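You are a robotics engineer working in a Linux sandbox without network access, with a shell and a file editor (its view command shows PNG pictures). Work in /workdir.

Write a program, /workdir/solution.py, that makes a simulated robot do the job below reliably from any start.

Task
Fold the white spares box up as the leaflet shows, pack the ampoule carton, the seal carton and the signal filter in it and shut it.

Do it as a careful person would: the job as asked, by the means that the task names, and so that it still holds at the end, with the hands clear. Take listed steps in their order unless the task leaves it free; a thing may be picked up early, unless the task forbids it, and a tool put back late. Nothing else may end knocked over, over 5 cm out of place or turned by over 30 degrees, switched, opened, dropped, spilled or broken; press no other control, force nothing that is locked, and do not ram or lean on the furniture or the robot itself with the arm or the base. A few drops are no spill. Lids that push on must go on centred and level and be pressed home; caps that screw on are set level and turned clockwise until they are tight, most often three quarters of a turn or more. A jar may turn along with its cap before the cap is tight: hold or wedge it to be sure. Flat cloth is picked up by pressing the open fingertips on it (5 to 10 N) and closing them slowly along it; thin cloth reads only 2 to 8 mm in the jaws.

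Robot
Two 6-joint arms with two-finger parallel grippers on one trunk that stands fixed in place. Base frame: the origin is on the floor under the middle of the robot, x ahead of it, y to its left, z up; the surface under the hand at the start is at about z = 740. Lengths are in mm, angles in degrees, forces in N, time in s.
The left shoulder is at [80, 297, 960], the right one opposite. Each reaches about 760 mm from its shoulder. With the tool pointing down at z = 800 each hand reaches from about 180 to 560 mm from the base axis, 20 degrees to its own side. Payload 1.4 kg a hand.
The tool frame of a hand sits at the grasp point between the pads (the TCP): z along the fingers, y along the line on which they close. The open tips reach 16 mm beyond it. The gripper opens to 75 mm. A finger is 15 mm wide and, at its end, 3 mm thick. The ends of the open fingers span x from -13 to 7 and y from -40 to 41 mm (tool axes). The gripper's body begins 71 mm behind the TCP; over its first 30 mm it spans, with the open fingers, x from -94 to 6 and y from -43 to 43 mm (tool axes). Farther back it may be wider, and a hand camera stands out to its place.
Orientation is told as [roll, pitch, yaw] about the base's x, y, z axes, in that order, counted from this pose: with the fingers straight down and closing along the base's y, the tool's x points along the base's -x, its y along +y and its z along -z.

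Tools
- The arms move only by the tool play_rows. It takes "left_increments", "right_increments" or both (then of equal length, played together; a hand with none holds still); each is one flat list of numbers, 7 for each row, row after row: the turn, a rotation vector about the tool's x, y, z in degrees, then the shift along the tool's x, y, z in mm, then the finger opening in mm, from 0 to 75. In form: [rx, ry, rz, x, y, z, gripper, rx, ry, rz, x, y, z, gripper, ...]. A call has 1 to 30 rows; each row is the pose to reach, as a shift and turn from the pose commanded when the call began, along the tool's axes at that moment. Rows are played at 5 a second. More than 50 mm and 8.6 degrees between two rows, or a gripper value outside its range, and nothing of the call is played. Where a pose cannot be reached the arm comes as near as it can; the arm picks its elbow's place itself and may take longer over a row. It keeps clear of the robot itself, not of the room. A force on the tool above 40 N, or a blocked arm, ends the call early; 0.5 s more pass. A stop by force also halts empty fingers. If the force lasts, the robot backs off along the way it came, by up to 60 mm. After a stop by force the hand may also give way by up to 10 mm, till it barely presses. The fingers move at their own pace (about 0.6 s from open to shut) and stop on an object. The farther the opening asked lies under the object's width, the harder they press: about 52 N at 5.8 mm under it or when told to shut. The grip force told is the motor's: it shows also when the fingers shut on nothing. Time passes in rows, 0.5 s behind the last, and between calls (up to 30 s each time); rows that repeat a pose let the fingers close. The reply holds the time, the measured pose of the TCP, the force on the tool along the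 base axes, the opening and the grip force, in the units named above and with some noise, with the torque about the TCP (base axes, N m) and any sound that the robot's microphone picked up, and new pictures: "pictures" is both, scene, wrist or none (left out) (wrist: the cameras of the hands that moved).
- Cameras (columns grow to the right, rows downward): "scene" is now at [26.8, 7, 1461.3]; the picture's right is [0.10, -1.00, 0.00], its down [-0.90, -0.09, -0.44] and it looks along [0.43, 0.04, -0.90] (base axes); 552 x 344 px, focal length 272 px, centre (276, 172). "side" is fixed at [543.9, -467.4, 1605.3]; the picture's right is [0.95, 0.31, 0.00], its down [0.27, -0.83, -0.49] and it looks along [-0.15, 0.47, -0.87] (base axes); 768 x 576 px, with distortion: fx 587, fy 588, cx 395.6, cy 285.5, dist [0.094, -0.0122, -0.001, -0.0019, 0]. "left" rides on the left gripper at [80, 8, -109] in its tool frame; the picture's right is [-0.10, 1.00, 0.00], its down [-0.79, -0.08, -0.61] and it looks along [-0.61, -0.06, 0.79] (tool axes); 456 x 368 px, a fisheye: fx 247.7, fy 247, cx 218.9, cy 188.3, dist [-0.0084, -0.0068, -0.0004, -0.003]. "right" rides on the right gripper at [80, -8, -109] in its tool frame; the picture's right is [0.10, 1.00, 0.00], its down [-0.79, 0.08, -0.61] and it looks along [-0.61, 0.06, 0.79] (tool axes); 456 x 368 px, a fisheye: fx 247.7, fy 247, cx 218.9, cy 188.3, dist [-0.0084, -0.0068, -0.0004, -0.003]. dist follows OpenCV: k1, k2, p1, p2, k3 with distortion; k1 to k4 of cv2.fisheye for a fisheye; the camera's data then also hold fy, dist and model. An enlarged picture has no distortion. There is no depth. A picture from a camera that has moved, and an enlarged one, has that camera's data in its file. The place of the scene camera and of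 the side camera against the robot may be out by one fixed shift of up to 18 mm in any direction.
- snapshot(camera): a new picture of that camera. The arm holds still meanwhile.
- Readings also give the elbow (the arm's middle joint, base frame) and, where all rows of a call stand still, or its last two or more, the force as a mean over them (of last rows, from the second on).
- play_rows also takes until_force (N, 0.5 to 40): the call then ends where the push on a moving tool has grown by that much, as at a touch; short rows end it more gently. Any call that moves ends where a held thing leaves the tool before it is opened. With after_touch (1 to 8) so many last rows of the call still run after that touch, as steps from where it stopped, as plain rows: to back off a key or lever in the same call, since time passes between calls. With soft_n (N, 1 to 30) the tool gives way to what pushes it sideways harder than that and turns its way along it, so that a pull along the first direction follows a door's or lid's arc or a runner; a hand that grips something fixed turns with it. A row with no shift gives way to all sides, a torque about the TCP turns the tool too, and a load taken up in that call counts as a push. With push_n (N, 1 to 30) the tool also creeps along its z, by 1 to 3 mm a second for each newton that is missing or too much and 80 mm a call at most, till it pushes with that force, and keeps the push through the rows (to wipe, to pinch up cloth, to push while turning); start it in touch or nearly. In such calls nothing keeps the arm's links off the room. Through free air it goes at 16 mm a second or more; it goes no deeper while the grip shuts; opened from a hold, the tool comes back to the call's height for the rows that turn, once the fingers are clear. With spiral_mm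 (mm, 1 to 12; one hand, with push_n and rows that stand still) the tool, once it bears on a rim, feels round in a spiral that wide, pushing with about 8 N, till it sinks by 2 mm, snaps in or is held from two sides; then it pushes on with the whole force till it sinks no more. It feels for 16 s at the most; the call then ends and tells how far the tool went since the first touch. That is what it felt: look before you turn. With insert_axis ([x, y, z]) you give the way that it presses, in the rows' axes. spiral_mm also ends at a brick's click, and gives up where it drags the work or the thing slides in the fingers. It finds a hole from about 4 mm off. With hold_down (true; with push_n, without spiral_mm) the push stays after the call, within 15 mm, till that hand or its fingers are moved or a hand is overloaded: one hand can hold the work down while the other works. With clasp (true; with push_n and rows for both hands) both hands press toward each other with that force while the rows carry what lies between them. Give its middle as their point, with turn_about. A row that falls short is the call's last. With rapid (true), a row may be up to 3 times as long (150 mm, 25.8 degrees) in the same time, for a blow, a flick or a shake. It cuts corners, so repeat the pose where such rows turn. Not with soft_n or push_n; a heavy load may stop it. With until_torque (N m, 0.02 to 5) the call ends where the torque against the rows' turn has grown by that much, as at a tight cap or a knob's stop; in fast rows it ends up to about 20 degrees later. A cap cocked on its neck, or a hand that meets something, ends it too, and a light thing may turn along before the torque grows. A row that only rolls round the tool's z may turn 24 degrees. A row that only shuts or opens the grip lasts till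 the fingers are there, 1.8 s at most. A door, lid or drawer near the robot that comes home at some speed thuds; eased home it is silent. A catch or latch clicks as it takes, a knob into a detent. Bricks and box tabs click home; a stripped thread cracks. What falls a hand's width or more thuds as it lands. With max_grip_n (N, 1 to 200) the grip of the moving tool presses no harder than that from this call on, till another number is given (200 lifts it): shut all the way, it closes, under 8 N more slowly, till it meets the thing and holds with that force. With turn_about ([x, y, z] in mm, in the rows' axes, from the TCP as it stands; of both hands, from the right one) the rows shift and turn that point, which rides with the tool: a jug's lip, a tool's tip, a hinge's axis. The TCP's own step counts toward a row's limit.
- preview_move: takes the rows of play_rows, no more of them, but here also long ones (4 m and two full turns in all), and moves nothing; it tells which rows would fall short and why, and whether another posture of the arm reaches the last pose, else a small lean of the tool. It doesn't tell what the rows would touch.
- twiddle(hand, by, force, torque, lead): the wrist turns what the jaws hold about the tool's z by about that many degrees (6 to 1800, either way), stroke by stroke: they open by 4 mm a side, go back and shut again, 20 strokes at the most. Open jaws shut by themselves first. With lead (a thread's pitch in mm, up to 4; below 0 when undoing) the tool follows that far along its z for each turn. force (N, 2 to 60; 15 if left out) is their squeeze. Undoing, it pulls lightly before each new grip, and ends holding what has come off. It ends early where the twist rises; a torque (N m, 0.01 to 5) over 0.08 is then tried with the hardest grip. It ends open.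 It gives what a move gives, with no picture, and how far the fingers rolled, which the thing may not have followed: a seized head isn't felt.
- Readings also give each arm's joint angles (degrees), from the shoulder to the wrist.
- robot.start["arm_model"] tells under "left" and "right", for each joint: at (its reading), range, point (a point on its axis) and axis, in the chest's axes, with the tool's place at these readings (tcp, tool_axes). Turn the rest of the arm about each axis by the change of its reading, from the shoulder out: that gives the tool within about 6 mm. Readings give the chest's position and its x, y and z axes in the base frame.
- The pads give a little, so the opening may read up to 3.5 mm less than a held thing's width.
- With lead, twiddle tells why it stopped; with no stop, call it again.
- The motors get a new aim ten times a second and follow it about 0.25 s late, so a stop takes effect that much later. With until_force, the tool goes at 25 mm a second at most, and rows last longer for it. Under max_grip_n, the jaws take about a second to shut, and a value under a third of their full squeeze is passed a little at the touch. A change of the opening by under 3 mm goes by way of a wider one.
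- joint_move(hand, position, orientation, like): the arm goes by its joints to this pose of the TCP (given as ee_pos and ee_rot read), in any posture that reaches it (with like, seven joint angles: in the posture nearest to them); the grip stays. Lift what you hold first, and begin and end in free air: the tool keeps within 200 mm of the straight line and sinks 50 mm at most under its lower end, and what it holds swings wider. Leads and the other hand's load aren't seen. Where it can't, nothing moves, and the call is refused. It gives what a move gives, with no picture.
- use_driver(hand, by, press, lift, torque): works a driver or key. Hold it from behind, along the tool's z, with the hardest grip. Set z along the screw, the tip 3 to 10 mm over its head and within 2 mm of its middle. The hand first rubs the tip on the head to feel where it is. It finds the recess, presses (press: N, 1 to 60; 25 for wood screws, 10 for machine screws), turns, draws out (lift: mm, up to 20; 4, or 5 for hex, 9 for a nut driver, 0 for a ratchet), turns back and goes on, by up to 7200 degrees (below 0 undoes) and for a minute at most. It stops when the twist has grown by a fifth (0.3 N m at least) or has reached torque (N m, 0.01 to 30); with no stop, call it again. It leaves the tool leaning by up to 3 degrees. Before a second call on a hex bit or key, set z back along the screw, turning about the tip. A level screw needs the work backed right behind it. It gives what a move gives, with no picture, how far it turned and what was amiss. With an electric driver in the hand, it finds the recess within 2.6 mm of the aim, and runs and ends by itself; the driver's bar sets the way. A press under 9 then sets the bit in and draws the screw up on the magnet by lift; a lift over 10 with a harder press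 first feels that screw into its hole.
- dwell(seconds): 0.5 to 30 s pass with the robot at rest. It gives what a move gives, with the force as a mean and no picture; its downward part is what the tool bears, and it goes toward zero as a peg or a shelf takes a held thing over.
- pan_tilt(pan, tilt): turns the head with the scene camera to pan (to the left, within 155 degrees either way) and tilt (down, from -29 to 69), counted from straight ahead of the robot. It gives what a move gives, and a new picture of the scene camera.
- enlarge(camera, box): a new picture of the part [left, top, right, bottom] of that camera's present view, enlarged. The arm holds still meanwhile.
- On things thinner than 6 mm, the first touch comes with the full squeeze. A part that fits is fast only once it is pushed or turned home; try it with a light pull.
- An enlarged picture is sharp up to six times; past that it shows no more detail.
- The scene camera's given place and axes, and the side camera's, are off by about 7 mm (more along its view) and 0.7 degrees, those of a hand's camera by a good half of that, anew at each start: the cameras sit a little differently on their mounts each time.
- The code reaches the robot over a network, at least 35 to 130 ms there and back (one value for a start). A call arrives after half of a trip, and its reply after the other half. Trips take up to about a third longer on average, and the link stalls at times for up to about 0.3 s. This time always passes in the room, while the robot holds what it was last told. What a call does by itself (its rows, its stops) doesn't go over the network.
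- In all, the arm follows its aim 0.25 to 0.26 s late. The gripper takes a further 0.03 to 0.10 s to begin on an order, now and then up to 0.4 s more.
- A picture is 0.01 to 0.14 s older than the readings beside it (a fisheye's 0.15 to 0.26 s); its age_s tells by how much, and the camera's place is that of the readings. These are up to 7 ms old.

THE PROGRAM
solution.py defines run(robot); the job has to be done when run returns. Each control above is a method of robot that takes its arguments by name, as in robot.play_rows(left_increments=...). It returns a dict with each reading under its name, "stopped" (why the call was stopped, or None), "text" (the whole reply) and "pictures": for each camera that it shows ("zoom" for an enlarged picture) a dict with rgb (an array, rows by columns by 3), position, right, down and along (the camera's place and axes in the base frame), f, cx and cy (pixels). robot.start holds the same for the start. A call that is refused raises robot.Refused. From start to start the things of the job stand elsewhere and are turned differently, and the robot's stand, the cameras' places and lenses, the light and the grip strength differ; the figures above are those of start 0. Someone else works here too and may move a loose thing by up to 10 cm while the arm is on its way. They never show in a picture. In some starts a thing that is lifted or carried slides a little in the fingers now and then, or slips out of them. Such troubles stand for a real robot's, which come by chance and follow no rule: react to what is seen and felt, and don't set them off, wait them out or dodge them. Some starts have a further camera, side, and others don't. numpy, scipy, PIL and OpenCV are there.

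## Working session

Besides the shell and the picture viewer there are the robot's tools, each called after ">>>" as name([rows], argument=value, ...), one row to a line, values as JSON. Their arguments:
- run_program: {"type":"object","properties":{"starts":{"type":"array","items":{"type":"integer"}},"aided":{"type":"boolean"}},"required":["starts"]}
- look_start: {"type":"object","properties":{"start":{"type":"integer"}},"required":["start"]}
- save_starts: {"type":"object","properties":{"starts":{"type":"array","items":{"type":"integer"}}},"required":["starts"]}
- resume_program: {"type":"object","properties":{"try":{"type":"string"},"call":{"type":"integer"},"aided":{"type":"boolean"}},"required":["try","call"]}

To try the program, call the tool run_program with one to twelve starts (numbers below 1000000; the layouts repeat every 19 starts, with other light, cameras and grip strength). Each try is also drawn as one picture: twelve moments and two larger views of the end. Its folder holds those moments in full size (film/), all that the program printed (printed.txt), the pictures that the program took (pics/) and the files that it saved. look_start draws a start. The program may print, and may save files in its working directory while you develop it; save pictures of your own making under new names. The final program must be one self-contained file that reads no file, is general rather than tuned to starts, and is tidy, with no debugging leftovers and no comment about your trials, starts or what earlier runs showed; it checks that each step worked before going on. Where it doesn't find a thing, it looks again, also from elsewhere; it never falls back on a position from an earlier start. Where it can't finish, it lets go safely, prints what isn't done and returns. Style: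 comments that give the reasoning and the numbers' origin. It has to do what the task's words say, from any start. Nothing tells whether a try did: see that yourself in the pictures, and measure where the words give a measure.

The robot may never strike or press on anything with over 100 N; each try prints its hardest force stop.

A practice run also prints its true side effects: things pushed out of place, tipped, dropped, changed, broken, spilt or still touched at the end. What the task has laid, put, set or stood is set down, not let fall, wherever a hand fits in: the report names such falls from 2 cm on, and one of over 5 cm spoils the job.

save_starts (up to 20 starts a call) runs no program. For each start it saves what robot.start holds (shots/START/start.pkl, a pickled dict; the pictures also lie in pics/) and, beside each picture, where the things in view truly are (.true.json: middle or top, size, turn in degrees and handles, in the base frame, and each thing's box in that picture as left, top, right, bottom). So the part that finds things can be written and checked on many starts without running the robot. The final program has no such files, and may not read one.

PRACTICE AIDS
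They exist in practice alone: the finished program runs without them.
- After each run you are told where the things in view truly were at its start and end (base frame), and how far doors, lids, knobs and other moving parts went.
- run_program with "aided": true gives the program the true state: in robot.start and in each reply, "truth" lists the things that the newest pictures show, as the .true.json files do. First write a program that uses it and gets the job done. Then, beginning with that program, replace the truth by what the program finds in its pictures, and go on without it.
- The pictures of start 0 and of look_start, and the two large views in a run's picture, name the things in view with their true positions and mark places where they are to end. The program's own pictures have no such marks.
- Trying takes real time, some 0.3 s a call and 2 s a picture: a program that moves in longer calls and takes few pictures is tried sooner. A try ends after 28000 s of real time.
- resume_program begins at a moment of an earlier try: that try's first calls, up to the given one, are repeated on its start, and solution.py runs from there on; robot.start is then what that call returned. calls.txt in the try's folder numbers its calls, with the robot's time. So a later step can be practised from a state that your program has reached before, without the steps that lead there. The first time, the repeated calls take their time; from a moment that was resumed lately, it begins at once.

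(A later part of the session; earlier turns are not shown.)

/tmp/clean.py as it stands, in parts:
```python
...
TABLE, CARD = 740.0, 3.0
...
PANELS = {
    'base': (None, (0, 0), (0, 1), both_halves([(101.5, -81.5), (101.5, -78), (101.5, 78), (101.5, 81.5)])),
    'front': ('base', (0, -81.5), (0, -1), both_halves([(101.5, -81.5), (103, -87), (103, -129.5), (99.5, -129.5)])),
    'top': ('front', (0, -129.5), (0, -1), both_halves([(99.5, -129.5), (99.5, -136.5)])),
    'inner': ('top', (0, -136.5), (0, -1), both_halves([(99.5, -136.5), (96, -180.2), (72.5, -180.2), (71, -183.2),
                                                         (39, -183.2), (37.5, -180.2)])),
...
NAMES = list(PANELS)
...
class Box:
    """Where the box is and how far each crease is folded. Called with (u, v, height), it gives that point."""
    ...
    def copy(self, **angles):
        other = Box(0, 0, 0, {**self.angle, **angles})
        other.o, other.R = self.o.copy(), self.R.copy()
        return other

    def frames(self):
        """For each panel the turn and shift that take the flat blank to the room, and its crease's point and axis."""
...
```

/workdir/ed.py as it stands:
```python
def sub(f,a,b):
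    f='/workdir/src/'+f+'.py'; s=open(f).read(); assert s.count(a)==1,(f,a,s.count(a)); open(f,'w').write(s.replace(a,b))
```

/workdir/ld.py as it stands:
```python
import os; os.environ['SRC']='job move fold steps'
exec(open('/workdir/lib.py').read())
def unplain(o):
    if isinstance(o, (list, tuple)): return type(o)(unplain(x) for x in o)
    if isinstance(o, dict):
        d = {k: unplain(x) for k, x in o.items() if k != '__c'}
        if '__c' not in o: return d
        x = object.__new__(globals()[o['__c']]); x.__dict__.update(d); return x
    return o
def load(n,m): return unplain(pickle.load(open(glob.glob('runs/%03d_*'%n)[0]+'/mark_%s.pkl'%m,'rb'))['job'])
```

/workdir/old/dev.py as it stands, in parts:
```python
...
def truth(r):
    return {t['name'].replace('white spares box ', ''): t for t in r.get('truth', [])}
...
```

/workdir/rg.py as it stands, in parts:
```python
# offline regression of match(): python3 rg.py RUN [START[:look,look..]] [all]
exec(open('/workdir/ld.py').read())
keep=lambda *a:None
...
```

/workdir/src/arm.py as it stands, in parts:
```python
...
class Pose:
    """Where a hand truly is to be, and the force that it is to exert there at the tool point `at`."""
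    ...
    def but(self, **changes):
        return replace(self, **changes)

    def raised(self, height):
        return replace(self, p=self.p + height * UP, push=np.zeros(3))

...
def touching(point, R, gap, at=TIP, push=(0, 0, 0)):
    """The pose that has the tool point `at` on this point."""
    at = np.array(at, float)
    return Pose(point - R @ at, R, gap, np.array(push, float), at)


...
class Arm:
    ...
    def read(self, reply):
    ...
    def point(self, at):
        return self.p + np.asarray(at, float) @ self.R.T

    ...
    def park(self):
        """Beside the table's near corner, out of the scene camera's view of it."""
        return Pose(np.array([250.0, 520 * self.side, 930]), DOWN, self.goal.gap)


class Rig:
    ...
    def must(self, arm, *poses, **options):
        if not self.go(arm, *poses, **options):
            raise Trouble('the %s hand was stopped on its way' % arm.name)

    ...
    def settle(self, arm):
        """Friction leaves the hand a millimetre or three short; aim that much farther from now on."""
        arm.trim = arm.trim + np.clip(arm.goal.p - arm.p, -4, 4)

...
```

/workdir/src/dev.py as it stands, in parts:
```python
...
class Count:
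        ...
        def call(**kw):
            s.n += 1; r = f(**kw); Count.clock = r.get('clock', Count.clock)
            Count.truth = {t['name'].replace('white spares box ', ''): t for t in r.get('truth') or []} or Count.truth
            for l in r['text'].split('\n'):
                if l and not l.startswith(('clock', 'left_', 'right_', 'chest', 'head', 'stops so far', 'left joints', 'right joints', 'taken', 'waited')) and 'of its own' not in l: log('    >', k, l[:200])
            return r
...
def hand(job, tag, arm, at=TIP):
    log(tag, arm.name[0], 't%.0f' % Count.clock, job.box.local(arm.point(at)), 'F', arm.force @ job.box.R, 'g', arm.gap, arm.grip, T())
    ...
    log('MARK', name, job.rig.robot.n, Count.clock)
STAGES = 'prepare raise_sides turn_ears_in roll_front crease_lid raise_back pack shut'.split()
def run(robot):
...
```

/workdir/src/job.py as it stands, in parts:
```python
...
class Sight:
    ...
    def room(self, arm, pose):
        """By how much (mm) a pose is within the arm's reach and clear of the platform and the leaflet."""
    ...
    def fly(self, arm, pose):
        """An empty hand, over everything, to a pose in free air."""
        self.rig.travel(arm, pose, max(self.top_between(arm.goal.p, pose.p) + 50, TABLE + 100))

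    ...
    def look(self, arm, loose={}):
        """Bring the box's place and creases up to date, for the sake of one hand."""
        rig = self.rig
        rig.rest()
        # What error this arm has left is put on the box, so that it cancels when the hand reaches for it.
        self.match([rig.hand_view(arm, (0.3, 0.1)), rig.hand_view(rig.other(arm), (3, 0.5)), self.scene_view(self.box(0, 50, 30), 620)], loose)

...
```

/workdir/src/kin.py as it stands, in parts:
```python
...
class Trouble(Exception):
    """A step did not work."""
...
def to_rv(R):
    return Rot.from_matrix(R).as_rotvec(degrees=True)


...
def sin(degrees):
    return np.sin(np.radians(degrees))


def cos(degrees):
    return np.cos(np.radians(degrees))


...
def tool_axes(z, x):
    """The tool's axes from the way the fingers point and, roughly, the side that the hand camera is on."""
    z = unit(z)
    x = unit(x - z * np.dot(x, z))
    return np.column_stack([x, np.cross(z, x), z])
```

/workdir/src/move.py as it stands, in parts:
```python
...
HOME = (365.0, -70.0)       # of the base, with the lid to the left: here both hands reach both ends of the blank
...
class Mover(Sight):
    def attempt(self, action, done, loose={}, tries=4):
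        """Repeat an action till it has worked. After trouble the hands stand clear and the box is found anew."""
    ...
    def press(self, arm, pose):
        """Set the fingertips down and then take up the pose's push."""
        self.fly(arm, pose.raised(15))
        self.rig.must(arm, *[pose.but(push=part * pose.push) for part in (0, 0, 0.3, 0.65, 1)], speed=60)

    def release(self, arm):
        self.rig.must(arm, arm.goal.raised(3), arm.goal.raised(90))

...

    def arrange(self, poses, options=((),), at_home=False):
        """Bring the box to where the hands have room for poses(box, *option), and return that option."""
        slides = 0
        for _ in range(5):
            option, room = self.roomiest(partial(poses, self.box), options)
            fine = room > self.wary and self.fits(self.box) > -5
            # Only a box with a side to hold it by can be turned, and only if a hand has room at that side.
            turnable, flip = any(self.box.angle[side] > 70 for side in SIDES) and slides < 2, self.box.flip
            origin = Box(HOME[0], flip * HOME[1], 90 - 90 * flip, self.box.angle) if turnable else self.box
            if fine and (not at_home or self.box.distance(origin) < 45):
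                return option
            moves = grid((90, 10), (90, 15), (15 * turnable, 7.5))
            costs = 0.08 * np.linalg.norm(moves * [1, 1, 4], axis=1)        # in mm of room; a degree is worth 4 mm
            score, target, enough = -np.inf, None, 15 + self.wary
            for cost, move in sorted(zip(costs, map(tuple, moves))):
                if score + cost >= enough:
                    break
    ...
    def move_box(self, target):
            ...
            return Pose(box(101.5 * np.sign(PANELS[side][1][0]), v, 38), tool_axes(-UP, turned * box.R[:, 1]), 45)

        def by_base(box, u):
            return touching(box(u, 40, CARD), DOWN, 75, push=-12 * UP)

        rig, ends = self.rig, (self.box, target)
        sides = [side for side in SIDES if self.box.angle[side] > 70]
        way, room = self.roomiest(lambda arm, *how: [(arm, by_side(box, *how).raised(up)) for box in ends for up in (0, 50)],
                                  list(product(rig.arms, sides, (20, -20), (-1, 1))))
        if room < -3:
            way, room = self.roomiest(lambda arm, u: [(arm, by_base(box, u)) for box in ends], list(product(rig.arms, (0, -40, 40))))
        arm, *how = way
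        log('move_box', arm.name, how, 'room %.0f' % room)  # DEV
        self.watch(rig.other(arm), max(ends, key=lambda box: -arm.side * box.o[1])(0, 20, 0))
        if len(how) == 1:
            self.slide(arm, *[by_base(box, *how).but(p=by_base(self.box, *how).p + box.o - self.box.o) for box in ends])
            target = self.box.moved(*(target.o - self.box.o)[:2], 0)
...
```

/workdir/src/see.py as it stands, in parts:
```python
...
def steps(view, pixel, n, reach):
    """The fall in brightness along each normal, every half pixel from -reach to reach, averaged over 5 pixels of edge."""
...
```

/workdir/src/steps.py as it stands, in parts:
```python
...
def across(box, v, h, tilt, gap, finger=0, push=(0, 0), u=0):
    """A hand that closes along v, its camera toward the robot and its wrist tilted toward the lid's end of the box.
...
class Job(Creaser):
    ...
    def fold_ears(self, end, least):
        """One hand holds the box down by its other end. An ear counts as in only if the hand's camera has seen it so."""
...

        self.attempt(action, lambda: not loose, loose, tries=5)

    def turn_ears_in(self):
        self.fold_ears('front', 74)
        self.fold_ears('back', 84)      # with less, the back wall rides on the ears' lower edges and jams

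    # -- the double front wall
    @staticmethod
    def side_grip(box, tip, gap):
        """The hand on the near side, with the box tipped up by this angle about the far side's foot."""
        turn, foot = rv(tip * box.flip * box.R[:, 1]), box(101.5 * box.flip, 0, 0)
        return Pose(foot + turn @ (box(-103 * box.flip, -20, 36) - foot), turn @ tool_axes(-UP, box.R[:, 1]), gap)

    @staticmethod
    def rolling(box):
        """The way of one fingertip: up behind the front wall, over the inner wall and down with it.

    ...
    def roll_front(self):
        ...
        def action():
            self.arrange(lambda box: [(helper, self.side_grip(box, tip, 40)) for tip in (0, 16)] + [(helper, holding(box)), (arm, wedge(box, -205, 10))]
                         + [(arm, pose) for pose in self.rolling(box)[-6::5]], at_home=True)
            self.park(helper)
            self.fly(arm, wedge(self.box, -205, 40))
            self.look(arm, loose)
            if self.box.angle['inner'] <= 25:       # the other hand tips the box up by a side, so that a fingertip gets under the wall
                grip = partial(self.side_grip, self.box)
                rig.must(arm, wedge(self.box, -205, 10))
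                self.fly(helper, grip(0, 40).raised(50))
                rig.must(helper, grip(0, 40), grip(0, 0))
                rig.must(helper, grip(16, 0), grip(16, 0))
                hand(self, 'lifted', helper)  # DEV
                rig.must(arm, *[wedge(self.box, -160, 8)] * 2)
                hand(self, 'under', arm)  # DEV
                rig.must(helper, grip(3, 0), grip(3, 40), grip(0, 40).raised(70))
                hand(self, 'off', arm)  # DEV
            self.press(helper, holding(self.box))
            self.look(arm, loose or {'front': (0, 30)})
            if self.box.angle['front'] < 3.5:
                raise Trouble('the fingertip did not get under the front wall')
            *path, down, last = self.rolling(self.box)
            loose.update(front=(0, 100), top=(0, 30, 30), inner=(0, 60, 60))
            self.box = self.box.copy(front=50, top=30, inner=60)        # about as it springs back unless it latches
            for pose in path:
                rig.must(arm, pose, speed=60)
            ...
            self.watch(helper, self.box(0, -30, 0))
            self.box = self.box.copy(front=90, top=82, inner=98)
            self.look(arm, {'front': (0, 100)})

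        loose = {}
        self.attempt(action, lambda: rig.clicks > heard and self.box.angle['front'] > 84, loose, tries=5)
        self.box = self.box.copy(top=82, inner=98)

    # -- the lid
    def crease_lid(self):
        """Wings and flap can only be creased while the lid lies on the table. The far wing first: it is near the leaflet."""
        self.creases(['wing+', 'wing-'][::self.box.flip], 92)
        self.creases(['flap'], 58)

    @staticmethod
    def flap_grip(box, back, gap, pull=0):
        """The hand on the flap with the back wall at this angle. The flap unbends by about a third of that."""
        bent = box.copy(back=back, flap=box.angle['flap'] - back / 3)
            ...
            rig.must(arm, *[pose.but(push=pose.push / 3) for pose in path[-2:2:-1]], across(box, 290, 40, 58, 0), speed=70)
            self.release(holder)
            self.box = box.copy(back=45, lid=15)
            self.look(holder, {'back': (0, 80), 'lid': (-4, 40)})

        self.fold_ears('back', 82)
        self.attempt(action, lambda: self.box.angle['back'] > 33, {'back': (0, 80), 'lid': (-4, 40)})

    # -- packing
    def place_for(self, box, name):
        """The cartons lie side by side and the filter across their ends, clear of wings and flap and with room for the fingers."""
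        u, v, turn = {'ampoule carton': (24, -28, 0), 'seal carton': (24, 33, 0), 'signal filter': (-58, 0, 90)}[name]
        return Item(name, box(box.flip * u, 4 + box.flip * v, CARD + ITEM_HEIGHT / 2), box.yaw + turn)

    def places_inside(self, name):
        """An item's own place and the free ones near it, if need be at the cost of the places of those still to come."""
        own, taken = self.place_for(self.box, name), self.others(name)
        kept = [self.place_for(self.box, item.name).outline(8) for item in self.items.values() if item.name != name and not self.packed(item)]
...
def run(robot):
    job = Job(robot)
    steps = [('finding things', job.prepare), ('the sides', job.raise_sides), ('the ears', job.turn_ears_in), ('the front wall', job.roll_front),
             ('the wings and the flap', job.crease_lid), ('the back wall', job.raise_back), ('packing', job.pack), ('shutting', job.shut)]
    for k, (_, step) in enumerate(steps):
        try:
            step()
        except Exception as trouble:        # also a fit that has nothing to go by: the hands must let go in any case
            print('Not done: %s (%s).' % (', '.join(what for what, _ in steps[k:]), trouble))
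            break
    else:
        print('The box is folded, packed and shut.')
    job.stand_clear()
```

```bash
cd /workdir && cat lib.py | head -8 && cat > t_w.py <<'EOF'
exec(open('/workdir/ld.py').read())
job=unplain(pickle.load(open('runs/066_start73/mark_crease_lid.pkl','rb'))['job']); job.wary=0
L,Rr=job.rig.arms
def wing_pose(box,name,angle,turned,lean,r=28,v=255):
    su=np.sign(PANELS[name][1][0]); b=box.copy(**{name:angle}); R=b.frames()[0][NAMES.index(name)]
    return Pose(b.point(name,su*(97.2+r),v), tool_axes(R@[-su*sin(lean),-cos(lean),0], R@[su*turned,0,0]),0)
def span(ok,a):
    out=[];s=None
    for x,o in zip(a,ok):
        if o and s is None: s=x
        if not o and s is not None: out.append((s,p)); s=None
        p=x
    if s is not None: out.append((s,p))
    return ' '.join('%d..%d'%o for o in out) or '-'
A=np.arange(-10,171,5)
for bx,by,yaw in ((365,-70,0),(340,-40,0),(365,-70,-30),(365,-70,30)):
  for back,lid in ((45,19),(35,10),(70,19)):
    box=Box(bx,by,yaw).copy(back=back,lid=lid)
    print('box',bx,by,yaw,'E',back+lid)
    for name in ('wing+','wing-'):
        for turned in (1,-1):
            print('  ',name,turned,' | '.join('l%d: %s'%(lean,span([job.room(L,wing_pose(box,name,a,turned,lean))>3 for a in A],A)) for lean in (-20,0,20,40,60)))
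EOF
python3 t_w.py
```

```text
import cv2,pickle,sys,glob,time
import os; os.chdir('/workdir')
for f in ['kin','box','see','arm','find']+os.environ.get('SRC','').split(): exec(compile(open(f'src/{f}.py').read(),f,'exec'))
np.set_printoptions(precision=2,suppress=True,linewidth=200)
def draw(view,box,S=2):
    im=view.rgb[...,::-1].copy(); im[view.hidden>0]=im[view.hidden>0]//2+np.uint8([40,0,0])
    im=cv2.resize(im,None,fx=S,fy=S,interpolation=cv2.INTER_CUBIC)
    _,_,px,n,_=visible_edges(view,box)
box 365 -70 0 E 64
   wing+ 1 l-20: 85..155 | l0: 85..170 | l20: 90..170 | l40: 100..170 | l60: 110..170
   wing+ -1 l-20: -10..130 | l0: -10..145 | l20: 85..155 | l40: 100..160 | l60: 110..160
   wing- 1 l-20: -10..85 | l0: -10..85 | l20: -10..75 | l40: -10..55 | l60: -5..35
   wing- -1 l-20: 35..170 | l0: 15..170 | l20: 0..170 | l40: -5..130 | l60: 25..85
box 365 -70 0 E 45
   wing+ 1 l-20: 80..155 | l0: 75..170 | l20: 75..170 | l40: 80..170 | l60: 95..170
   wing+ -1 l-20: -10..115 | l0: -10..135 | l20: 60..150 | l40: 80..165 | l60: 90..170
   wing- 1 l-20: -10..100 | l0: -10..100 | l20: -10..95 | l40: 15..80 | l60: 20..50
   wing- -1 l-20: 60..170 | l0: 35..170 | l20: 25..170 | l40: 35..170 | l60: 35..125
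box 365 -70 0 E 89
   wing+ 1 l-20: 95..120 | l0: 100..120 | l20: 130..170 | l40: 130..170 | l60: 135..170
   wing+ -1 l-20: -10..115 | l0: 130..160 | l20: 130..160 | l40: 130..165 | l60: 135..160
   wing- 1 l-20: -10..70 | l0: -10..65 | l20: -10..55 | l40: -10..40 | l60: -10..25
   wing- -1 l-20: 10..170 | l0: 0..170 | l20: -5..85 | l40: -10..55 | l60: -10..40
box 340 -40 0 E 64
   wing+ 1 l-20: 80..170 | l0: 80..170 | l20: 85..170 | l40: 95..170 | l60: 110..170
   wing+ -1 l-20: -10..130 | l0: -10..140 | l20: 65..150 | l40: 90..160 | l60: 105..160
   wing- 1 l-20: -10..95 | l0: -10..85 | l20: -10..75 | l40: -10..55 | l60: 0..30
   wing- -1 l-20: 40..170 | l0: 20..170 | l20: 5..170 | l40: 10..170 | l60: 45..95
box 340 -40 0 E 45
   wing+ 1 l-20: 75..170 | l0: 70..170 | l20: 70..170 | l40: 75..170 | l60: 90..170
   wing+ -1 l-20: -10..110 | l0: -10..130 | l20: 45..145 | l40: 70..160 | l60: 85..165
   wing- 1 l-20: -10..100 | l0: -10..115 | l20: 5..105 | l40: 35..85 | l60: 45..50
   wing- -1 l-20: 70..170 | l0: 45..170 | l20: 35..170 | l40: 40..170 | l60: 55..135
box 340 -40 0 E 89
   wing+ 1 l-20: 95..135 | l0: 100..170 | l20: 110..170 | l40: 125..170 | l60: 130..170
   wing+ -1 l-20: -10..150 | l0: 95..155 | l20: 115..160 | l40: 125..165 | l60: 130..160
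   wing- 1 l-20: -10..70 | l0: -10..65 | l20: -10..50 | l40: -10..35 | l60: -10..20
   wing- -1 l-20: 10..170 | l0: 0..170 | l20: -10..115 145..170 | l40: -10..60 | l60: -10..40
box 365 -70 -30 E 64
   wing+ 1 l-20: - | l0: - | l20: 155..165 | l40: 115..170 | l60: 110..170
   wing+ -1 l-20: - | l0: - | l20: 115..125 | l40: 110..130 | l60: 110..130
   wing- 1 l-20: 45..130 | l0: -10..130 | l20: -10..125 | l40: -10..115 | l60: -10..100
   wing- -1 l-20: 80..170 | l0: 65..170 | l20: 55..135 | l40: 45..115 | l60: 40..105
box 365 -70 -30 E 45
   wing+ 1 l-20: - | l0: - | l20: - | l40: - | l60: 120..160
   wing+ -1 l-20: - | l0: - | l20: - | l40: 105..125 | l60: 105..135
   wing- 1 l-20: 100..145 | l0: -10..145 | l20: -10..140 | l40: -10..120 | l60: -10..115
   wing- -1 l-20: 105..170 | l0: 90..170 | l20: 70..130 | l40: 55..120 | l60: 45..115
box 365 -70 -30 E 89
   wing+ 1 l-20: - | l0: - | l20: - | l40: 125..170 | l60: 120..170
   wing+ -1 l-20: - | l0: - | l20: 130..135 | l40: 120..135 | l60: 120..130
   wing- 1 l-20: 15..110 | l0: -10..105 | l20: -10..95 | l40: -10..80 | l60: -10..70
   wing- -1 l-20: 55..170 | l0: 45..170 | l20: 35..115 | l40: 35..90 | l60: 35..80
box 365 -70 30 E 64
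   wing+ 1 l-20: -10..5 115..170 | l0: -10..-5 120..170 | l20: 130..170 | l40: 145..170 | l60: 160..170
   wing+ -1 l-20: -10..170 | l0: -10..170 | l20: -10..170 | l40: -10..5 85..170 | l60: 120..170
   wing- 1 l-20: -10..30 140..170 | l0: -10..20 145..170 | l20: -10..10 160..170 | l40: -10..-10 | l60: -
   wing- -1 l-20: -10..170 | l0: -10..170 | l20: -10..170 | l40: 10..170 | l60: 150..170
box 365 -70 30 E 45
   wing+ 1 l-20: -10..5 115..170 | l0: -10..-10 115..170 | l20: 120..170 | l40: 135..170 | l60: 160..170
   wing+ -1 l-20: -10..160 | l0: -10..170 | l20: -10..170 | l40: -10..170 | l60: 70..165
   wing- 1 l-20: - | l0: 15..20 | l20: 165..170 | l40: - | l60: -
   wing- -1 l-20: 30..40 135..170 | l0: 25..170 | l20: 25..170 | l40: 35..170 | l60: 55..170
box 365 -70 30 E 89
   wing+ 1 l-20: -10..10 125..170 | l0: -10..5 130..170 | l20: -10..-5 140..170 | l40: 150..170 | l60: 165..170
   wing+ -1 l-20: -10..170 | l0: -10..170 | l20: -10..-10 135..170 | l40: 150..170 | l60: 160..170
   wing- 1 l-20: -10..30 145..170 | l0: -10..20 150..170 | l20: -10..10 160..170 | l40: -10..0 170..170 | l60: -
   wing- -1 l-20: -10..170 | l0: -10..170 | l20: -10..30 145..170 | l40: -10..10 170..170 | l60: -10..-5
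```

```bash
cd /workdir && cat > t_w2.py <<'EOF'
exec(open('/workdir/t_w.py').read().split("A=np.arange")[0])
def flap_pose(box,angle,lean,u=0):
    b=box.copy(flap=angle); R=b.frames()[0][NAMES.index('flap')]
    return Pose(b.point('flap',u,318), tool_axes(R@[sin(lean),-cos(lean),0], -R[:,0]),0)
A=np.arange(-10,141,5)
for bx,by,yaw in ((365,-70,0),(365,-70,15),(365,-70,30),(330,-40,20),(380,-20,20),(365,-70,-15)):
  for back,lid in ((45,19),(35,10),(28,2)):
    box=Box(bx,by,yaw).copy(back=back,lid=lid)
    print('box',bx,by,yaw,'E',back+lid,' | '.join('l%d: %s'%(lean,span([job.room(L,flap_pose(box,a,lean))>3 for a in A],A)) for lean in (-20,0,20,40)))
print()
A=np.arange(0,161,10)
for back,lid in ((45,19),(38,12)):
  for lean in (20,30,40):
    print('E',back+lid,'lean',lean)
    for yaw in (0,10,20,30,40):
        row=[]
        for bx,by in ((330,-70),(365,-70),(400,-70),(330,-20),(365,-20),(400,-20),(365,-110)):
            box=Box(bx,by,yaw).copy(back=back,lid=lid)
            row.append('%4.0f/%4.0f'%tuple(min(job.room(L,wing_pose(box,n,a,-1,lean,32,260)) for a in A) for n in ('wing+','wing-')))
        print('  yaw',yaw,'  '.join(row))
EOF
python3 t_w2.py
```

```text
box 365 -70 0 E 64 l-20: -10..0 | l0: -10..40 | l20: -10..65 | l40: -10..85
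box 365 -70 0 E 45 l-20: -5..40 | l0: -10..75 | l20: -10..95 | l40: -10..120
box 365 -70 0 E 30 l-20: 5..70 | l0: -10..100 | l20: -10..120 | l40: -10..140
box 365 -70 15 E 64 l-20: -10..25 | l0: -10..40 | l20: -10..50 | l40: -10..65
box 365 -70 15 E 45 l-20: -10..55 | l0: -10..75 | l20: -10..85 | l40: -5..95
box 365 -70 15 E 30 l-20: -10..85 | l0: -10..100 | l20: -10..110 | l40: 20..120
box 365 -70 30 E 64 l-20: -10..35 | l0: -10..40 | l20: -10..45 | l40: -10..45
box 365 -70 30 E 45 l-20: -10..65 | l0: -10..70 | l20: -5..75 | l40: 5..80
box 365 -70 30 E 30 l-20: 10..90 | l0: 5..95 | l20: 30..100 | l40: 30..105
box 330 -40 20 E 64 l-20: -10..35 | l0: -10..45 | l20: -10..55 | l40: -10..60
box 330 -40 20 E 45 l-20: -10..70 | l0: -5..80 | l20: -10..85 | l40: 20..95
box 330 -40 20 E 30 l-20: -10..95 | l0: 25..105 | l20: 25..115 | l40: 50..105
box 380 -20 20 E 64 l-20: -10..25 | l0: -10..45 | l20: -10..55 | l40: -10..70
box 380 -20 20 E 45 l-20: -10..60 | l0: -10..75 | l20: -10..90 | l40: -5..100
box 380 -20 20 E 30 l-20: -10..90 | l0: -10..105 | l20: -10..115 | l40: 20..125
box 365 -70 -15 E 64 l-20: - | l0: -10..30 | l20: -10..80 | l40: -10..110
box 365 -70 -15 E 45 l-20: - | l0: -10..80 | l20: -10..115 | l40: -10..130
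box 365 -70 -15 E 30 l-20: - | l0: 5..110 | l20: -10..135 | l40: -10..140

E 64 lean 20
  yaw 0  -50/  19   -70/   5  -103/ -19   -58/ -32   -61/ -31   -95/ -55   -81/  23
  yaw 10    4/  24   -42/  24   -56/  23     5/   0   -51/  21   -49/  23   -36/  24
  yaw 20   49/  24    22/  24   -28/  24    46/  24    25/  23   -12/  23    11/  25
  yaw 30   65/  25    63/  25    34/  25    66/  24    61/  24    43/  24    52/  26
  yaw 40   41/  26    76/  26    72/  25    41/  25    77/  25    74/  24    76/  27
E 64 lean 30
  yaw 0  -75/  12  -103/  12  -136/  -0   -82/ -17   -93/ -15  -127/ -32  -115/  12
  yaw 10  -68/  12   -67/  12   -90/  12   -76/  -5   -75/  12   -82/  12   -68/  13
  yaw 20   -1/  12   -60/  12   -59/  12     0/  11   -37/  11   -67/  11   -54/  13
  yaw 30   36/  13    16/  13   -19/  13    36/  12    17/  12   -12/  12     9/  14
  yaw 40   45/  14    46/  13    27/  13    45/  12    47/  12    30/  12    39/  14
E 64 lean 40
  yaw 0  -99/   1  -131/ -14  -164/ -41  -105/ -15  -120/  -9  -154/ -31  -144/ -24
  yaw 10  -93/   0   -92/   1  -119/  -7  -100/  -1   -99/   0  -110/   0   -99/   1
  yaw 20  -77/   1   -84/   1   -83/   1   -52/  -1   -93/  -0   -91/  -0   -78/   2
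  yaw 30   -7/   1   -41/   1   -76/   1    -4/  -0   -32/  -0   -84/  -0   -71/   2
  yaw 40   22/   2     3/   1   -26/   1    26/   0     8/   0   -16/   0    -9/ -22
E 50 lean 20
  yaw 0  -50/ -27   -52/ -20   -87/ -41   -62/ -70   -61/ -90   -87/-100   -56/   4
  yaw 10   32/  -6     8/  -7   -36/   2     1/ -36    -7/ -23   -49/ -19     5/  -7
  yaw 20   51/  -6    62/  -6    35/  -7    48/ -20    39/ -17    32/  -7    54/  -6
  yaw 30   52/  -5    51/  -6    74/  -6    42/  -7    50/  -7    74/  -7    52/  -5
  yaw 40   22/  -5    53/  -5    52/  -5    24/  -6    52/  -6    52/  -6    53/  -4
E 50 lean 30
  yaw 0  -78/ -17   -87/ -16  -122/ -13   -88/ -55   -87/ -45  -120/ -62   -93/  -2
  yaw 10  -22/ -17   -67/ -17   -66/  -2   -36/ -52   -78/ -19   -77/ -16   -57/ -17
  yaw 20   40/ -17    20/ -17   -20/ -17    26/ -18     3/ -18   -39/ -18    28/ -16
  yaw 30   37/ -16    46/ -16    54/ -17    37/ -18    47/ -18    38/ -18    45/ -15
  yaw 40   28/ -16    38/ -16    57/ -16    29/ -17    37/ -17    58/ -17    39/ -15
E 50 lean 40
  yaw 0 -104/ -27  -117/ -27  -152/ -20  -111/ -58  -114/ -40  -149/ -35  -124/ -14
  yaw 10  -95/ -28   -95/ -27   -96/ -14  -104/ -41  -104/ -32  -103/ -24   -87/ -27
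  yaw 20   -8/ -27   -47/ -27   -82/ -24   -23/ -29   -61/ -28   -94/ -23   -47/ -26
  yaw 30   21/ -27    25/ -27    -0/ -27    21/ -28    10/ -28   -15/ -28    33/ -26
  yaw 40   22/ -26    29/ -26    53/ -26    21/ -28    30/ -28    41/ -28    29/ -25
```

```bash
cd /workdir && cat > t_e1.py <<'EOF'
from ed import sub
s=open('src/steps.py').read()
a=s.index("    # -- the lid\n"); b=s.index("    # -- packing\n")
new='''    # -- the back wall
    @staticmethod
    def pushing_up(box):
        """A fingertip lifts the lid, runs down under it and pushes the back wall up, against its crease (0.3 N m) and friction.

        Below 60 degrees the flap's edge would catch on the gripper's body, which stands 43 mm out at 87 mm from the tip.
        """
        path = [across(box, 82 + reach * cos(angle), reach * sin(angle), 58, 0, push=np.array([-sin(angle), cos(angle)]) * 4 * angle / reach, u=u)
                for angle, reach, u in ((10, 210, -30), (25, 205, -20), (40, 200, -10), (55, 195, 0), (68, 190, 0), (68, 130, 0), (62, 80, 0))]
        for angle in (60, 75, 90):
            force, drag = 300 * sin(angle) / 33, 0.5 * (angle < 90)
            push = force * (-sin(angle) - drag * cos(angle)), force * (cos(angle) - drag * sin(angle))
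            path.append(across(box, 84 + 33 * cos(angle) / sin(angle), 28 + angle / 18, 58, 0, push=push))
        return path

    @staticmethod
    def on_base(box):
        """The hand at the front wall's end holds the box down."""
        return across(box, 10, CARD, -25, 0, push=(0, -20))

    def raise_back(self):
        rig, (holder, arm) = self.rig, self.hands

        def wedge(box, v, h):
            return across(box, v, h, 58, 0, u=-40)

        def action():
            self.arrange(lambda box: [(holder, self.side_grip(box, tip, 40)) for tip in (0, 16)] + [(holder, self.on_base(box))]
                         + [(arm, pose) for pose in [wedge(box, 345, 15)] + self.pushing_up(box)[4::5]], at_home=True)
            self.park(holder)
            self.fly(arm, wedge(self.box, 345, 45))
            self.look(arm, loose)
            rig.must(arm, wedge(self.box, 345, 15))
            if self.box.point('flap', 0, 322)[2] < TABLE + 35:
                self.get_under(holder, arm, wedge(self.box, 297, 14))
            else:
                rig.must(arm, wedge(self.box, 297, 14))
            self.press(holder, self.on_base(self.box))
            hand(self, 'held', arm)  # DEV
            loose.update(back=(0, 80), lid=(-4, 40))
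            self.look(arm, {'back': (0, 30), 'lid': (-4, 12)})
            box = self.box
            if box.point('flap', 0, 322)[2] < TABLE + 15:
                raise Trouble('the fingertip did not get under the lid')
            path = self.pushing_up(box)
            for pose in path:
                rig.must(arm, pose, speed=70)
                hand(self, 'up', arm); rig.call('snapshot', camera='scene'); log('     ', T(['back', 'lid', 'flap']))  # DEV
            rig.call('dwell', seconds=10)
            rig.must(arm, *[pose.but(push=pose.push / 3) for pose in path[-2:-4:-1]], across(box, 290, 40, 58, 0), speed=70)
            self.release(holder)
            self.box = box.copy(back=45, lid=15)
            self.look(holder, loose)

        loose = {}
        self.fold_ears('back', 82)
        self.attempt(action, lambda: self.box.angle['back'] > 33, loose)

    # -- the lid's wings and flap
    @staticmethod
    def lid_grip(box, name, angle, gap, short=0):
        """The pads 17 mm deep on a wing or the flap of the raised lid, or so far short of that. The hand leans in that panel's plane.

        On a wing it comes over the outer corner, so that the finger's thick part stays off the lid till 157 degrees.
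        On the flap it points away from the robot, as the wrist could not follow the swing otherwise.
        """
        su = np.sign(PANELS[name][1][0])
        u, v, lean, camera = (su * 128.5, 245.5, -28 * su, -su) if su else (-10 * box.flip, 305, 40 * box.flip, -box.flip)
        R, t = (column[NAMES.index(name)] for column in box.copy(**{name: angle}).frames()[:2])
        return touching(R @ [u, v, 0] + t, tool_axes(R @ [sin(lean), -cos(lean), 0], camera * R[:, 0]), gap, [0, 0, 16 + short])

    def swinging(self, box, name, angles):
        """The hand's poses as it folds a wing or the flap. To follow the flap it draws the lid down to 42 degrees, which its creases spring back from."""
        down = max(0, box.angle['back'] + box.angle['lid'] - 42) * (name == 'flap') / 2
        poses = []
        for angle in angles:
            part = down * np.clip((angle - 45) / 60, 0, 1)
            poses.append(self.lid_grip(box.copy(back=box.angle['back'] - part, lid=box.angle['lid'] - part), name, angle, 0))
        return poses

    def fold_in(self, name, rest, turned):
        """Swing a wing or the flap over and hold it for 15 s: then it keeps two thirds of what exceeds 15 degrees."""
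        rig, (holder, arm) = self.rig, self.hands
        loose, over = {'back': (20, 70), 'lid': (-4, 35), name: (-12, 120)}, [20 + 1.5 * rest]

        def action():
            now = self.box.angle[name]
            self.arrange(lambda box: [(holder, self.on_base(box))] + [(arm, self.lid_grip(box, name, angle, 50, 45)) for angle in (now, rest)]
                         + [(arm, pose) for pose in self.swinging(box, name, np.linspace(now, over[0], 5))], turned=turned)
            self.park(arm)
            self.press(holder, self.on_base(self.box))
            self.fly(arm, self.lid_grip(self.box, name, now, 50, 70))
            self.look(arm, loose if now > 20 else {**loose, name: (-12, 20)})
            box, now = self.box, self.box.angle[name]
            rig.must(arm, *[self.lid_grip(box, name, now, 50, short) for short in (45, 25, 20)], speed=80)
            rig.settle(arm)
            rig.must(arm, *[self.lid_grip(box, name, now, gap) for gap in (50, 50, 0, 0)], speed=60)
            hand(self, 'grip ' + name, arm); rig.call('snapshot', camera='scene'); rig.call('snapshot', camera=arm.name)  # DEV
            if arm.gap < 1.1:       # card between the pads reads 2 mm
                raise Trouble('the %s was missed' % name)
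            rig.must(arm, *self.swinging(box, name, np.linspace(now, over[0], 28)), laden=True)
            rig.call('snapshot', camera='scene'); rig.call('snapshot', camera=arm.name); hand(self, 'over %d' % over[0], arm); log('      off', arm.p - arm.goal.p, to_rv(arm.goal.R.T @ arm.R))  # DEV
            rig.call('dwell', seconds=15)
            rig.must(arm, *self.swinging(box, name, np.linspace(over[0], rest, 12)))
            rig.must(arm, *[self.lid_grip(box, name, rest, 50, short) for short in (0, 0, 60)])
            self.box = box.copy(**{name: rest})
            self.look(arm, loose)
            over[0] += np.clip(1.5 * (rest - self.box.angle[name]), 0, 5)
            self.park(arm)
            self.release(holder)

        self.attempt(action, lambda: self.box.angle[name] > rest - 4, loose)

    def fold_lid(self):
        """The wings first, as the flap would hang over them. The wrist can follow them with the lid turned toward its shoulder."""
        for name in ['wing+', 'wing-'][::self.box.flip]:
            self.fold_in(name, 92, 27)
        self.fold_in('flap', 58, 0)

'''
s=s[:a]+new+s[b:]
open('src/steps.py','w').write(s)
sub('steps','''            if self.box.angle['inner'] <= 25:       # the other hand tips the box up by a side, so that a fingertip gets under the wall
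                grip = partial(self.side_grip, self.box)
                rig.must(arm, wedge(self.box, -205, 10))
                self.fly(helper, grip(0, 40).raised(50))
                rig.must(helper, grip(0, 40), grip(0, 0))
                rig.must(helper, grip(16, 0), grip(16, 0))
                hand(self, 'lifted', helper)  # DEV
                rig.must(arm, *[wedge(self.box, -160, 8)] * 2)
                hand(self, 'under', arm)  # DEV
                rig.must(helper, grip(3, 0), grip(3, 40), grip(0, 40).raised(70))
                hand(self, 'off', arm)  # DEV
''','''            if self.box.angle['inner'] <= 25:
                rig.must(arm, wedge(self.box, -205, 10))
                self.get_under(helper, arm, wedge(self.box, -160, 8))
''')
sub('steps','''    @staticmethod
    def rolling(box):''','''    def get_under(self, helper, arm, pose):
        """One hand tips the box up by a side, so that the other's fingertip gets under a panel that lies flat."""
        rig, grip = self.rig, partial(self.side_grip, self.box)
        self.fly(helper, grip(0, 40).raised(50))
        rig.must(helper, grip(0, 40), grip(0, 0))
        rig.must(helper, grip(16, 0), grip(16, 0))
        rig.call('snapshot', camera='scene'); hand(self, 'lifted', helper); log('     flap', Count.truth.get('lid flap'))  # DEV
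        rig.must(arm, pose, pose)
        hand(self, 'under', arm)  # DEV
        rig.must(helper, grip(3, 0), grip(3, 40), grip(0, 40).raised(70))
        rig.call('snapshot', camera='scene'); hand(self, 'off', arm)  # DEV

    @staticmethod
    def rolling(box):''')
sub('steps',"""('the wings and the flap', job.crease_lid), ('the back wall', job.raise_back), (""","""('the back wall', job.raise_back), ('the wings and the flap', job.fold_lid), (""")
sub('dev',"roll_front crease_lid raise_back pack","roll_front raise_back fold_lid pack")
sub('move',"def arrange(self, poses, options=((),), at_home=False):","def arrange(self, poses, options=((),), at_home=False, turned=0):")
sub('move',"90 - 90 * flip, self.box.angle)","90 - (90 - turned) * flip, self.box.angle)")
sub('move',"list(product(rig.arms, sides, (20, -20), (-1, 1))))","list(product(rig.arms, sides, (-20,) if self.box.angle['back'] > 20 else (20, -20), (-1, 1))))")
EOF
python3 t_e1.py && cat > t_w3.py <<'EOF'
exec(open('/workdir/ld.py').read())
def log(*a): print(*a)
import sys
for st in (59,60,61,62,64,65,69,72,73,75,78):
    job=unplain(pickle.load(open('runs/066_start%d/mark_crease_lid.pkl'%st,'rb'))['job']); job.wary=0
    holder,arm=job.hands
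    job.box=Box(HOME[0],HOME[1]*job.box.flip,90-90*job.box.flip,job.box.angle)
    def mv(t): job.box=t; return True
    job.move_box=mv
    wedge=lambda box,v,h: across(box,v,h,58,0,u=-40)
    out=[]
    def log(*a): pass
    def go(tag,poses,**k):
        t=time.time(); job.arrange(poses,**k); out.append('%s (%d %d y%d) room %d %.1fs'%(tag,*job.box.o[:2],job.box.yaw,min(job.room(*p) for p in poses(job.box)),time.time()-t))
    go('back',lambda box: [(holder, job.side_grip(box, tip, 40)) for tip in (0, 16)] + [(holder, job.on_base(box))] + [(arm, pose) for pose in [wedge(box, 345, 15)] + job.pushing_up(box)],at_home=True)
    job.box=job.box.copy(back=45,lid=15)
    for name,rest,turned in (('wing+',92,27),('wing-',92,27),('flap',58,0)):
        go(name,lambda box: [(holder, job.on_base(box))] + [(arm, job.lid_grip(box, name, angle, 50, 45)) for angle in (0, rest)] + [(arm, pose) for pose in job.swinging(box, name, np.linspace(0, 20+1.5*rest, 5))], turned=turned)
    print(st,' | '.join(out))
EOF
python3 t_w3.py
```

```text
59 back (355 -100 y7) room 15 0.2s | wing+ (355 -100 y34) room 13 0.8s | wing- (355 -100 y34) room 1 0.0s | flap (365 -70 y0) room 39 0.0s
60 back (365 -85 y7) room 6 0.8s | wing+ (365 -70 y27) room 16 0.0s | wing- (365 -70 y27) room 5 0.0s | flap (365 -70 y0) room 50 0.0s
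61 back (405 -70 y7) room 15 0.5s | wing+ (425 -70 y34) room 22 0.4s | wing- (425 -70 y34) room 7 0.0s | flap (365 -70 y0) room 25 0.0s
62 back (375 -85 y7) room 19 0.1s | wing+ (395 -70 y34) room 26 0.1s | wing- (395 -70 y34) room 0 0.0s | flap (365 -70 y0) room 44 0.0s
64 back (395 -85 y7) room 15 0.3s | wing+ (365 -70 y27) room 27 0.0s | wing- (365 -70 y27) room 11 0.0s | flap (365 -70 y0) room 35 0.0s
65 back (395 -100 y0) room 15 0.2s | wing+ (395 -70 y27) room 16 0.0s | wing- (395 -70 y27) room 8 0.0s | flap (365 -70 y0) room 36 0.0s
69 back (395 -85 y7) room 21 0.4s | wing+ (395 -70 y27) room 12 0.2s | wing- (395 -70 y27) room 7 0.0s | flap (365 -70 y0) room 36 0.0s
72 back (405 -100 y7) room 16 0.6s | wing+ (365 -70 y27) room 20 0.0s | wing- (365 -70 y27) room 7 0.0s | flap (365 -70 y0) room 36 0.0s
73 back (375 -85 y7) room 16 0.1s | wing+ (385 -70 y27) room 5 0.7s | wing- (385 -70 y27) room 7 0.0s | flap (365 -70 y0) room 36 0.0s
75 back (395 -70 y7) room 18 0.3s | wing+ (405 -70 y34) room 28 0.1s | wing- (405 -70 y34) room 4 0.0s | flap (365 -70 y0) room 32 0.0s
78 back (365 -85 y7) room 11 0.4s | wing+ (345 -85 y27) room 9 0.7s | wing- (345 -85 y27) room 1 0.0s | flap (365 -70 y0) room 40 0.0s
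```

```bash
cd /workdir && ./mk 66/73:crease_lid:raise_back LAST=fold_lid QUIET=1
```

```text
try runs/066_start73 call 410
```

>>> resume_program(try="runs/066_start73", call=410, aided=true)

```text
start 73: the program ran to its end; ended at 1309 s after 307 calls; force stops 2, the hardest at 40 N; side effects: none; picture: runs/069_start73/film.png
truly, at the start (base frame, mm): white spares box middle [379.0, -60.0, 741.0], turned -2.0 degrees; ampoule carton middle [331.0, -437.0, 750.0], turned -107.0 degrees; white spares box inside top [379.0, -58.0, 743.0], turned -2.0 degrees; seal carton middle [614.0, -366.0, 750.0], turned -179.0 degrees; signal filter middle [469.0, 313.0, 750.0], turned 12.0 degrees; white spares box left back ear middle [257.0, 50.0, 741.0], turned to 0.0 degrees (shut 90.0, open 0.0); white spares box left lid wing middle [271.0, 154.0, 741.0], turned to 0.0 degrees (shut 90.0, open 0.0); white spares box back wall middle [383.0, 46.0, 741.0], turned to -0.0 degrees (shut 90.0, open 0.0); white spares box left side middle [253.0, -55.0, 741.0], turned to 0.0 degrees (shut 90.0, open 0.0); white spares box lid middle [386.0, 147.0, 741.0], turned to 0.0 degrees (shut 90.0, open 0.0); white spares box inner wall middle [374.0, -219.0, 741.0], turned to -0.0 degrees (shut 90.0, open 0.0); white spares box left front ear middle [250.0, -163.0, 741.0], turned to -0.0 degrees (shut 90.0, open 0.0); white spares box wall top middle [374.0, -193.0, 741.0], turned to -0.0 degrees (shut 90.0, open 0.0); white spares box front wall middle [375.0, -165.0, 741.0], turned to -0.0 degrees (shut 90.0, open 0.0); white spares box lid flap middle [389.0, 243.0, 741.0], turned to 0.0 degrees (shut 90.0, open 0.0); white spares box right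 back ear middle [508.0, 41.0, 741.0], turned to 0.0 degrees (shut 90.0, open 0.0)
truly, at the end (base frame, mm): white spares box middle [451.0, -79.0, 741.0], turned 27.0 degrees; ampoule carton middle [331.0, -437.0, 750.0], turned -107.0 degrees; white spares box inside top [450.0, -78.0, 743.0], turned 27.0 degrees; seal carton middle [614.0, -366.0, 750.0], turned -179.0 degrees; signal filter middle [388.0, -495.0, 750.0], turned -89.0 degrees
truly, parts that move: white spares box left back ear turns from 90 (shut) to 0 (open) degrees: 0 at the start, -27.8 to 158 on the way, 91.8 at the end; white spares box left lid wing turns from 90 (shut) to 0 (open) degrees: 0 at the start, 0 to 0.1 on the way, 0.1 at the end; white spares box back wall turns from 90 (shut) to 0 (open) degrees: -0 at the start, -1.9 to 90.6 on the way, 38.6 at the end; white spares box left side turns from 90 (shut) to 0 (open) degrees: 0 at the start, 0 to 148 on the way, 90.3 at the end; white spares box lid turns from 90 (shut) to 0 (open) degrees: 0 at the start, -1.8 to 14.4 on the way, -1.5 at the end; white spares box inner wall turns from 90 (shut) to 0 (open) degrees: -0 at the start, -0 to 110.8 on the way, 98.3 at the end; white spares box left front ear turns from 90 (shut) to 0 (open) degrees: -0 at the start, -27.8 to 157.2 on the way, 89.6 at the end; white spares box wall top turns from 90 (shut) to 0 (open) degrees: -0 at the start, -0.3 to 98.4 on the way, 80.7 at the end
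FAILED fold_lid Trouble('the left hand was stopped on its way')
```

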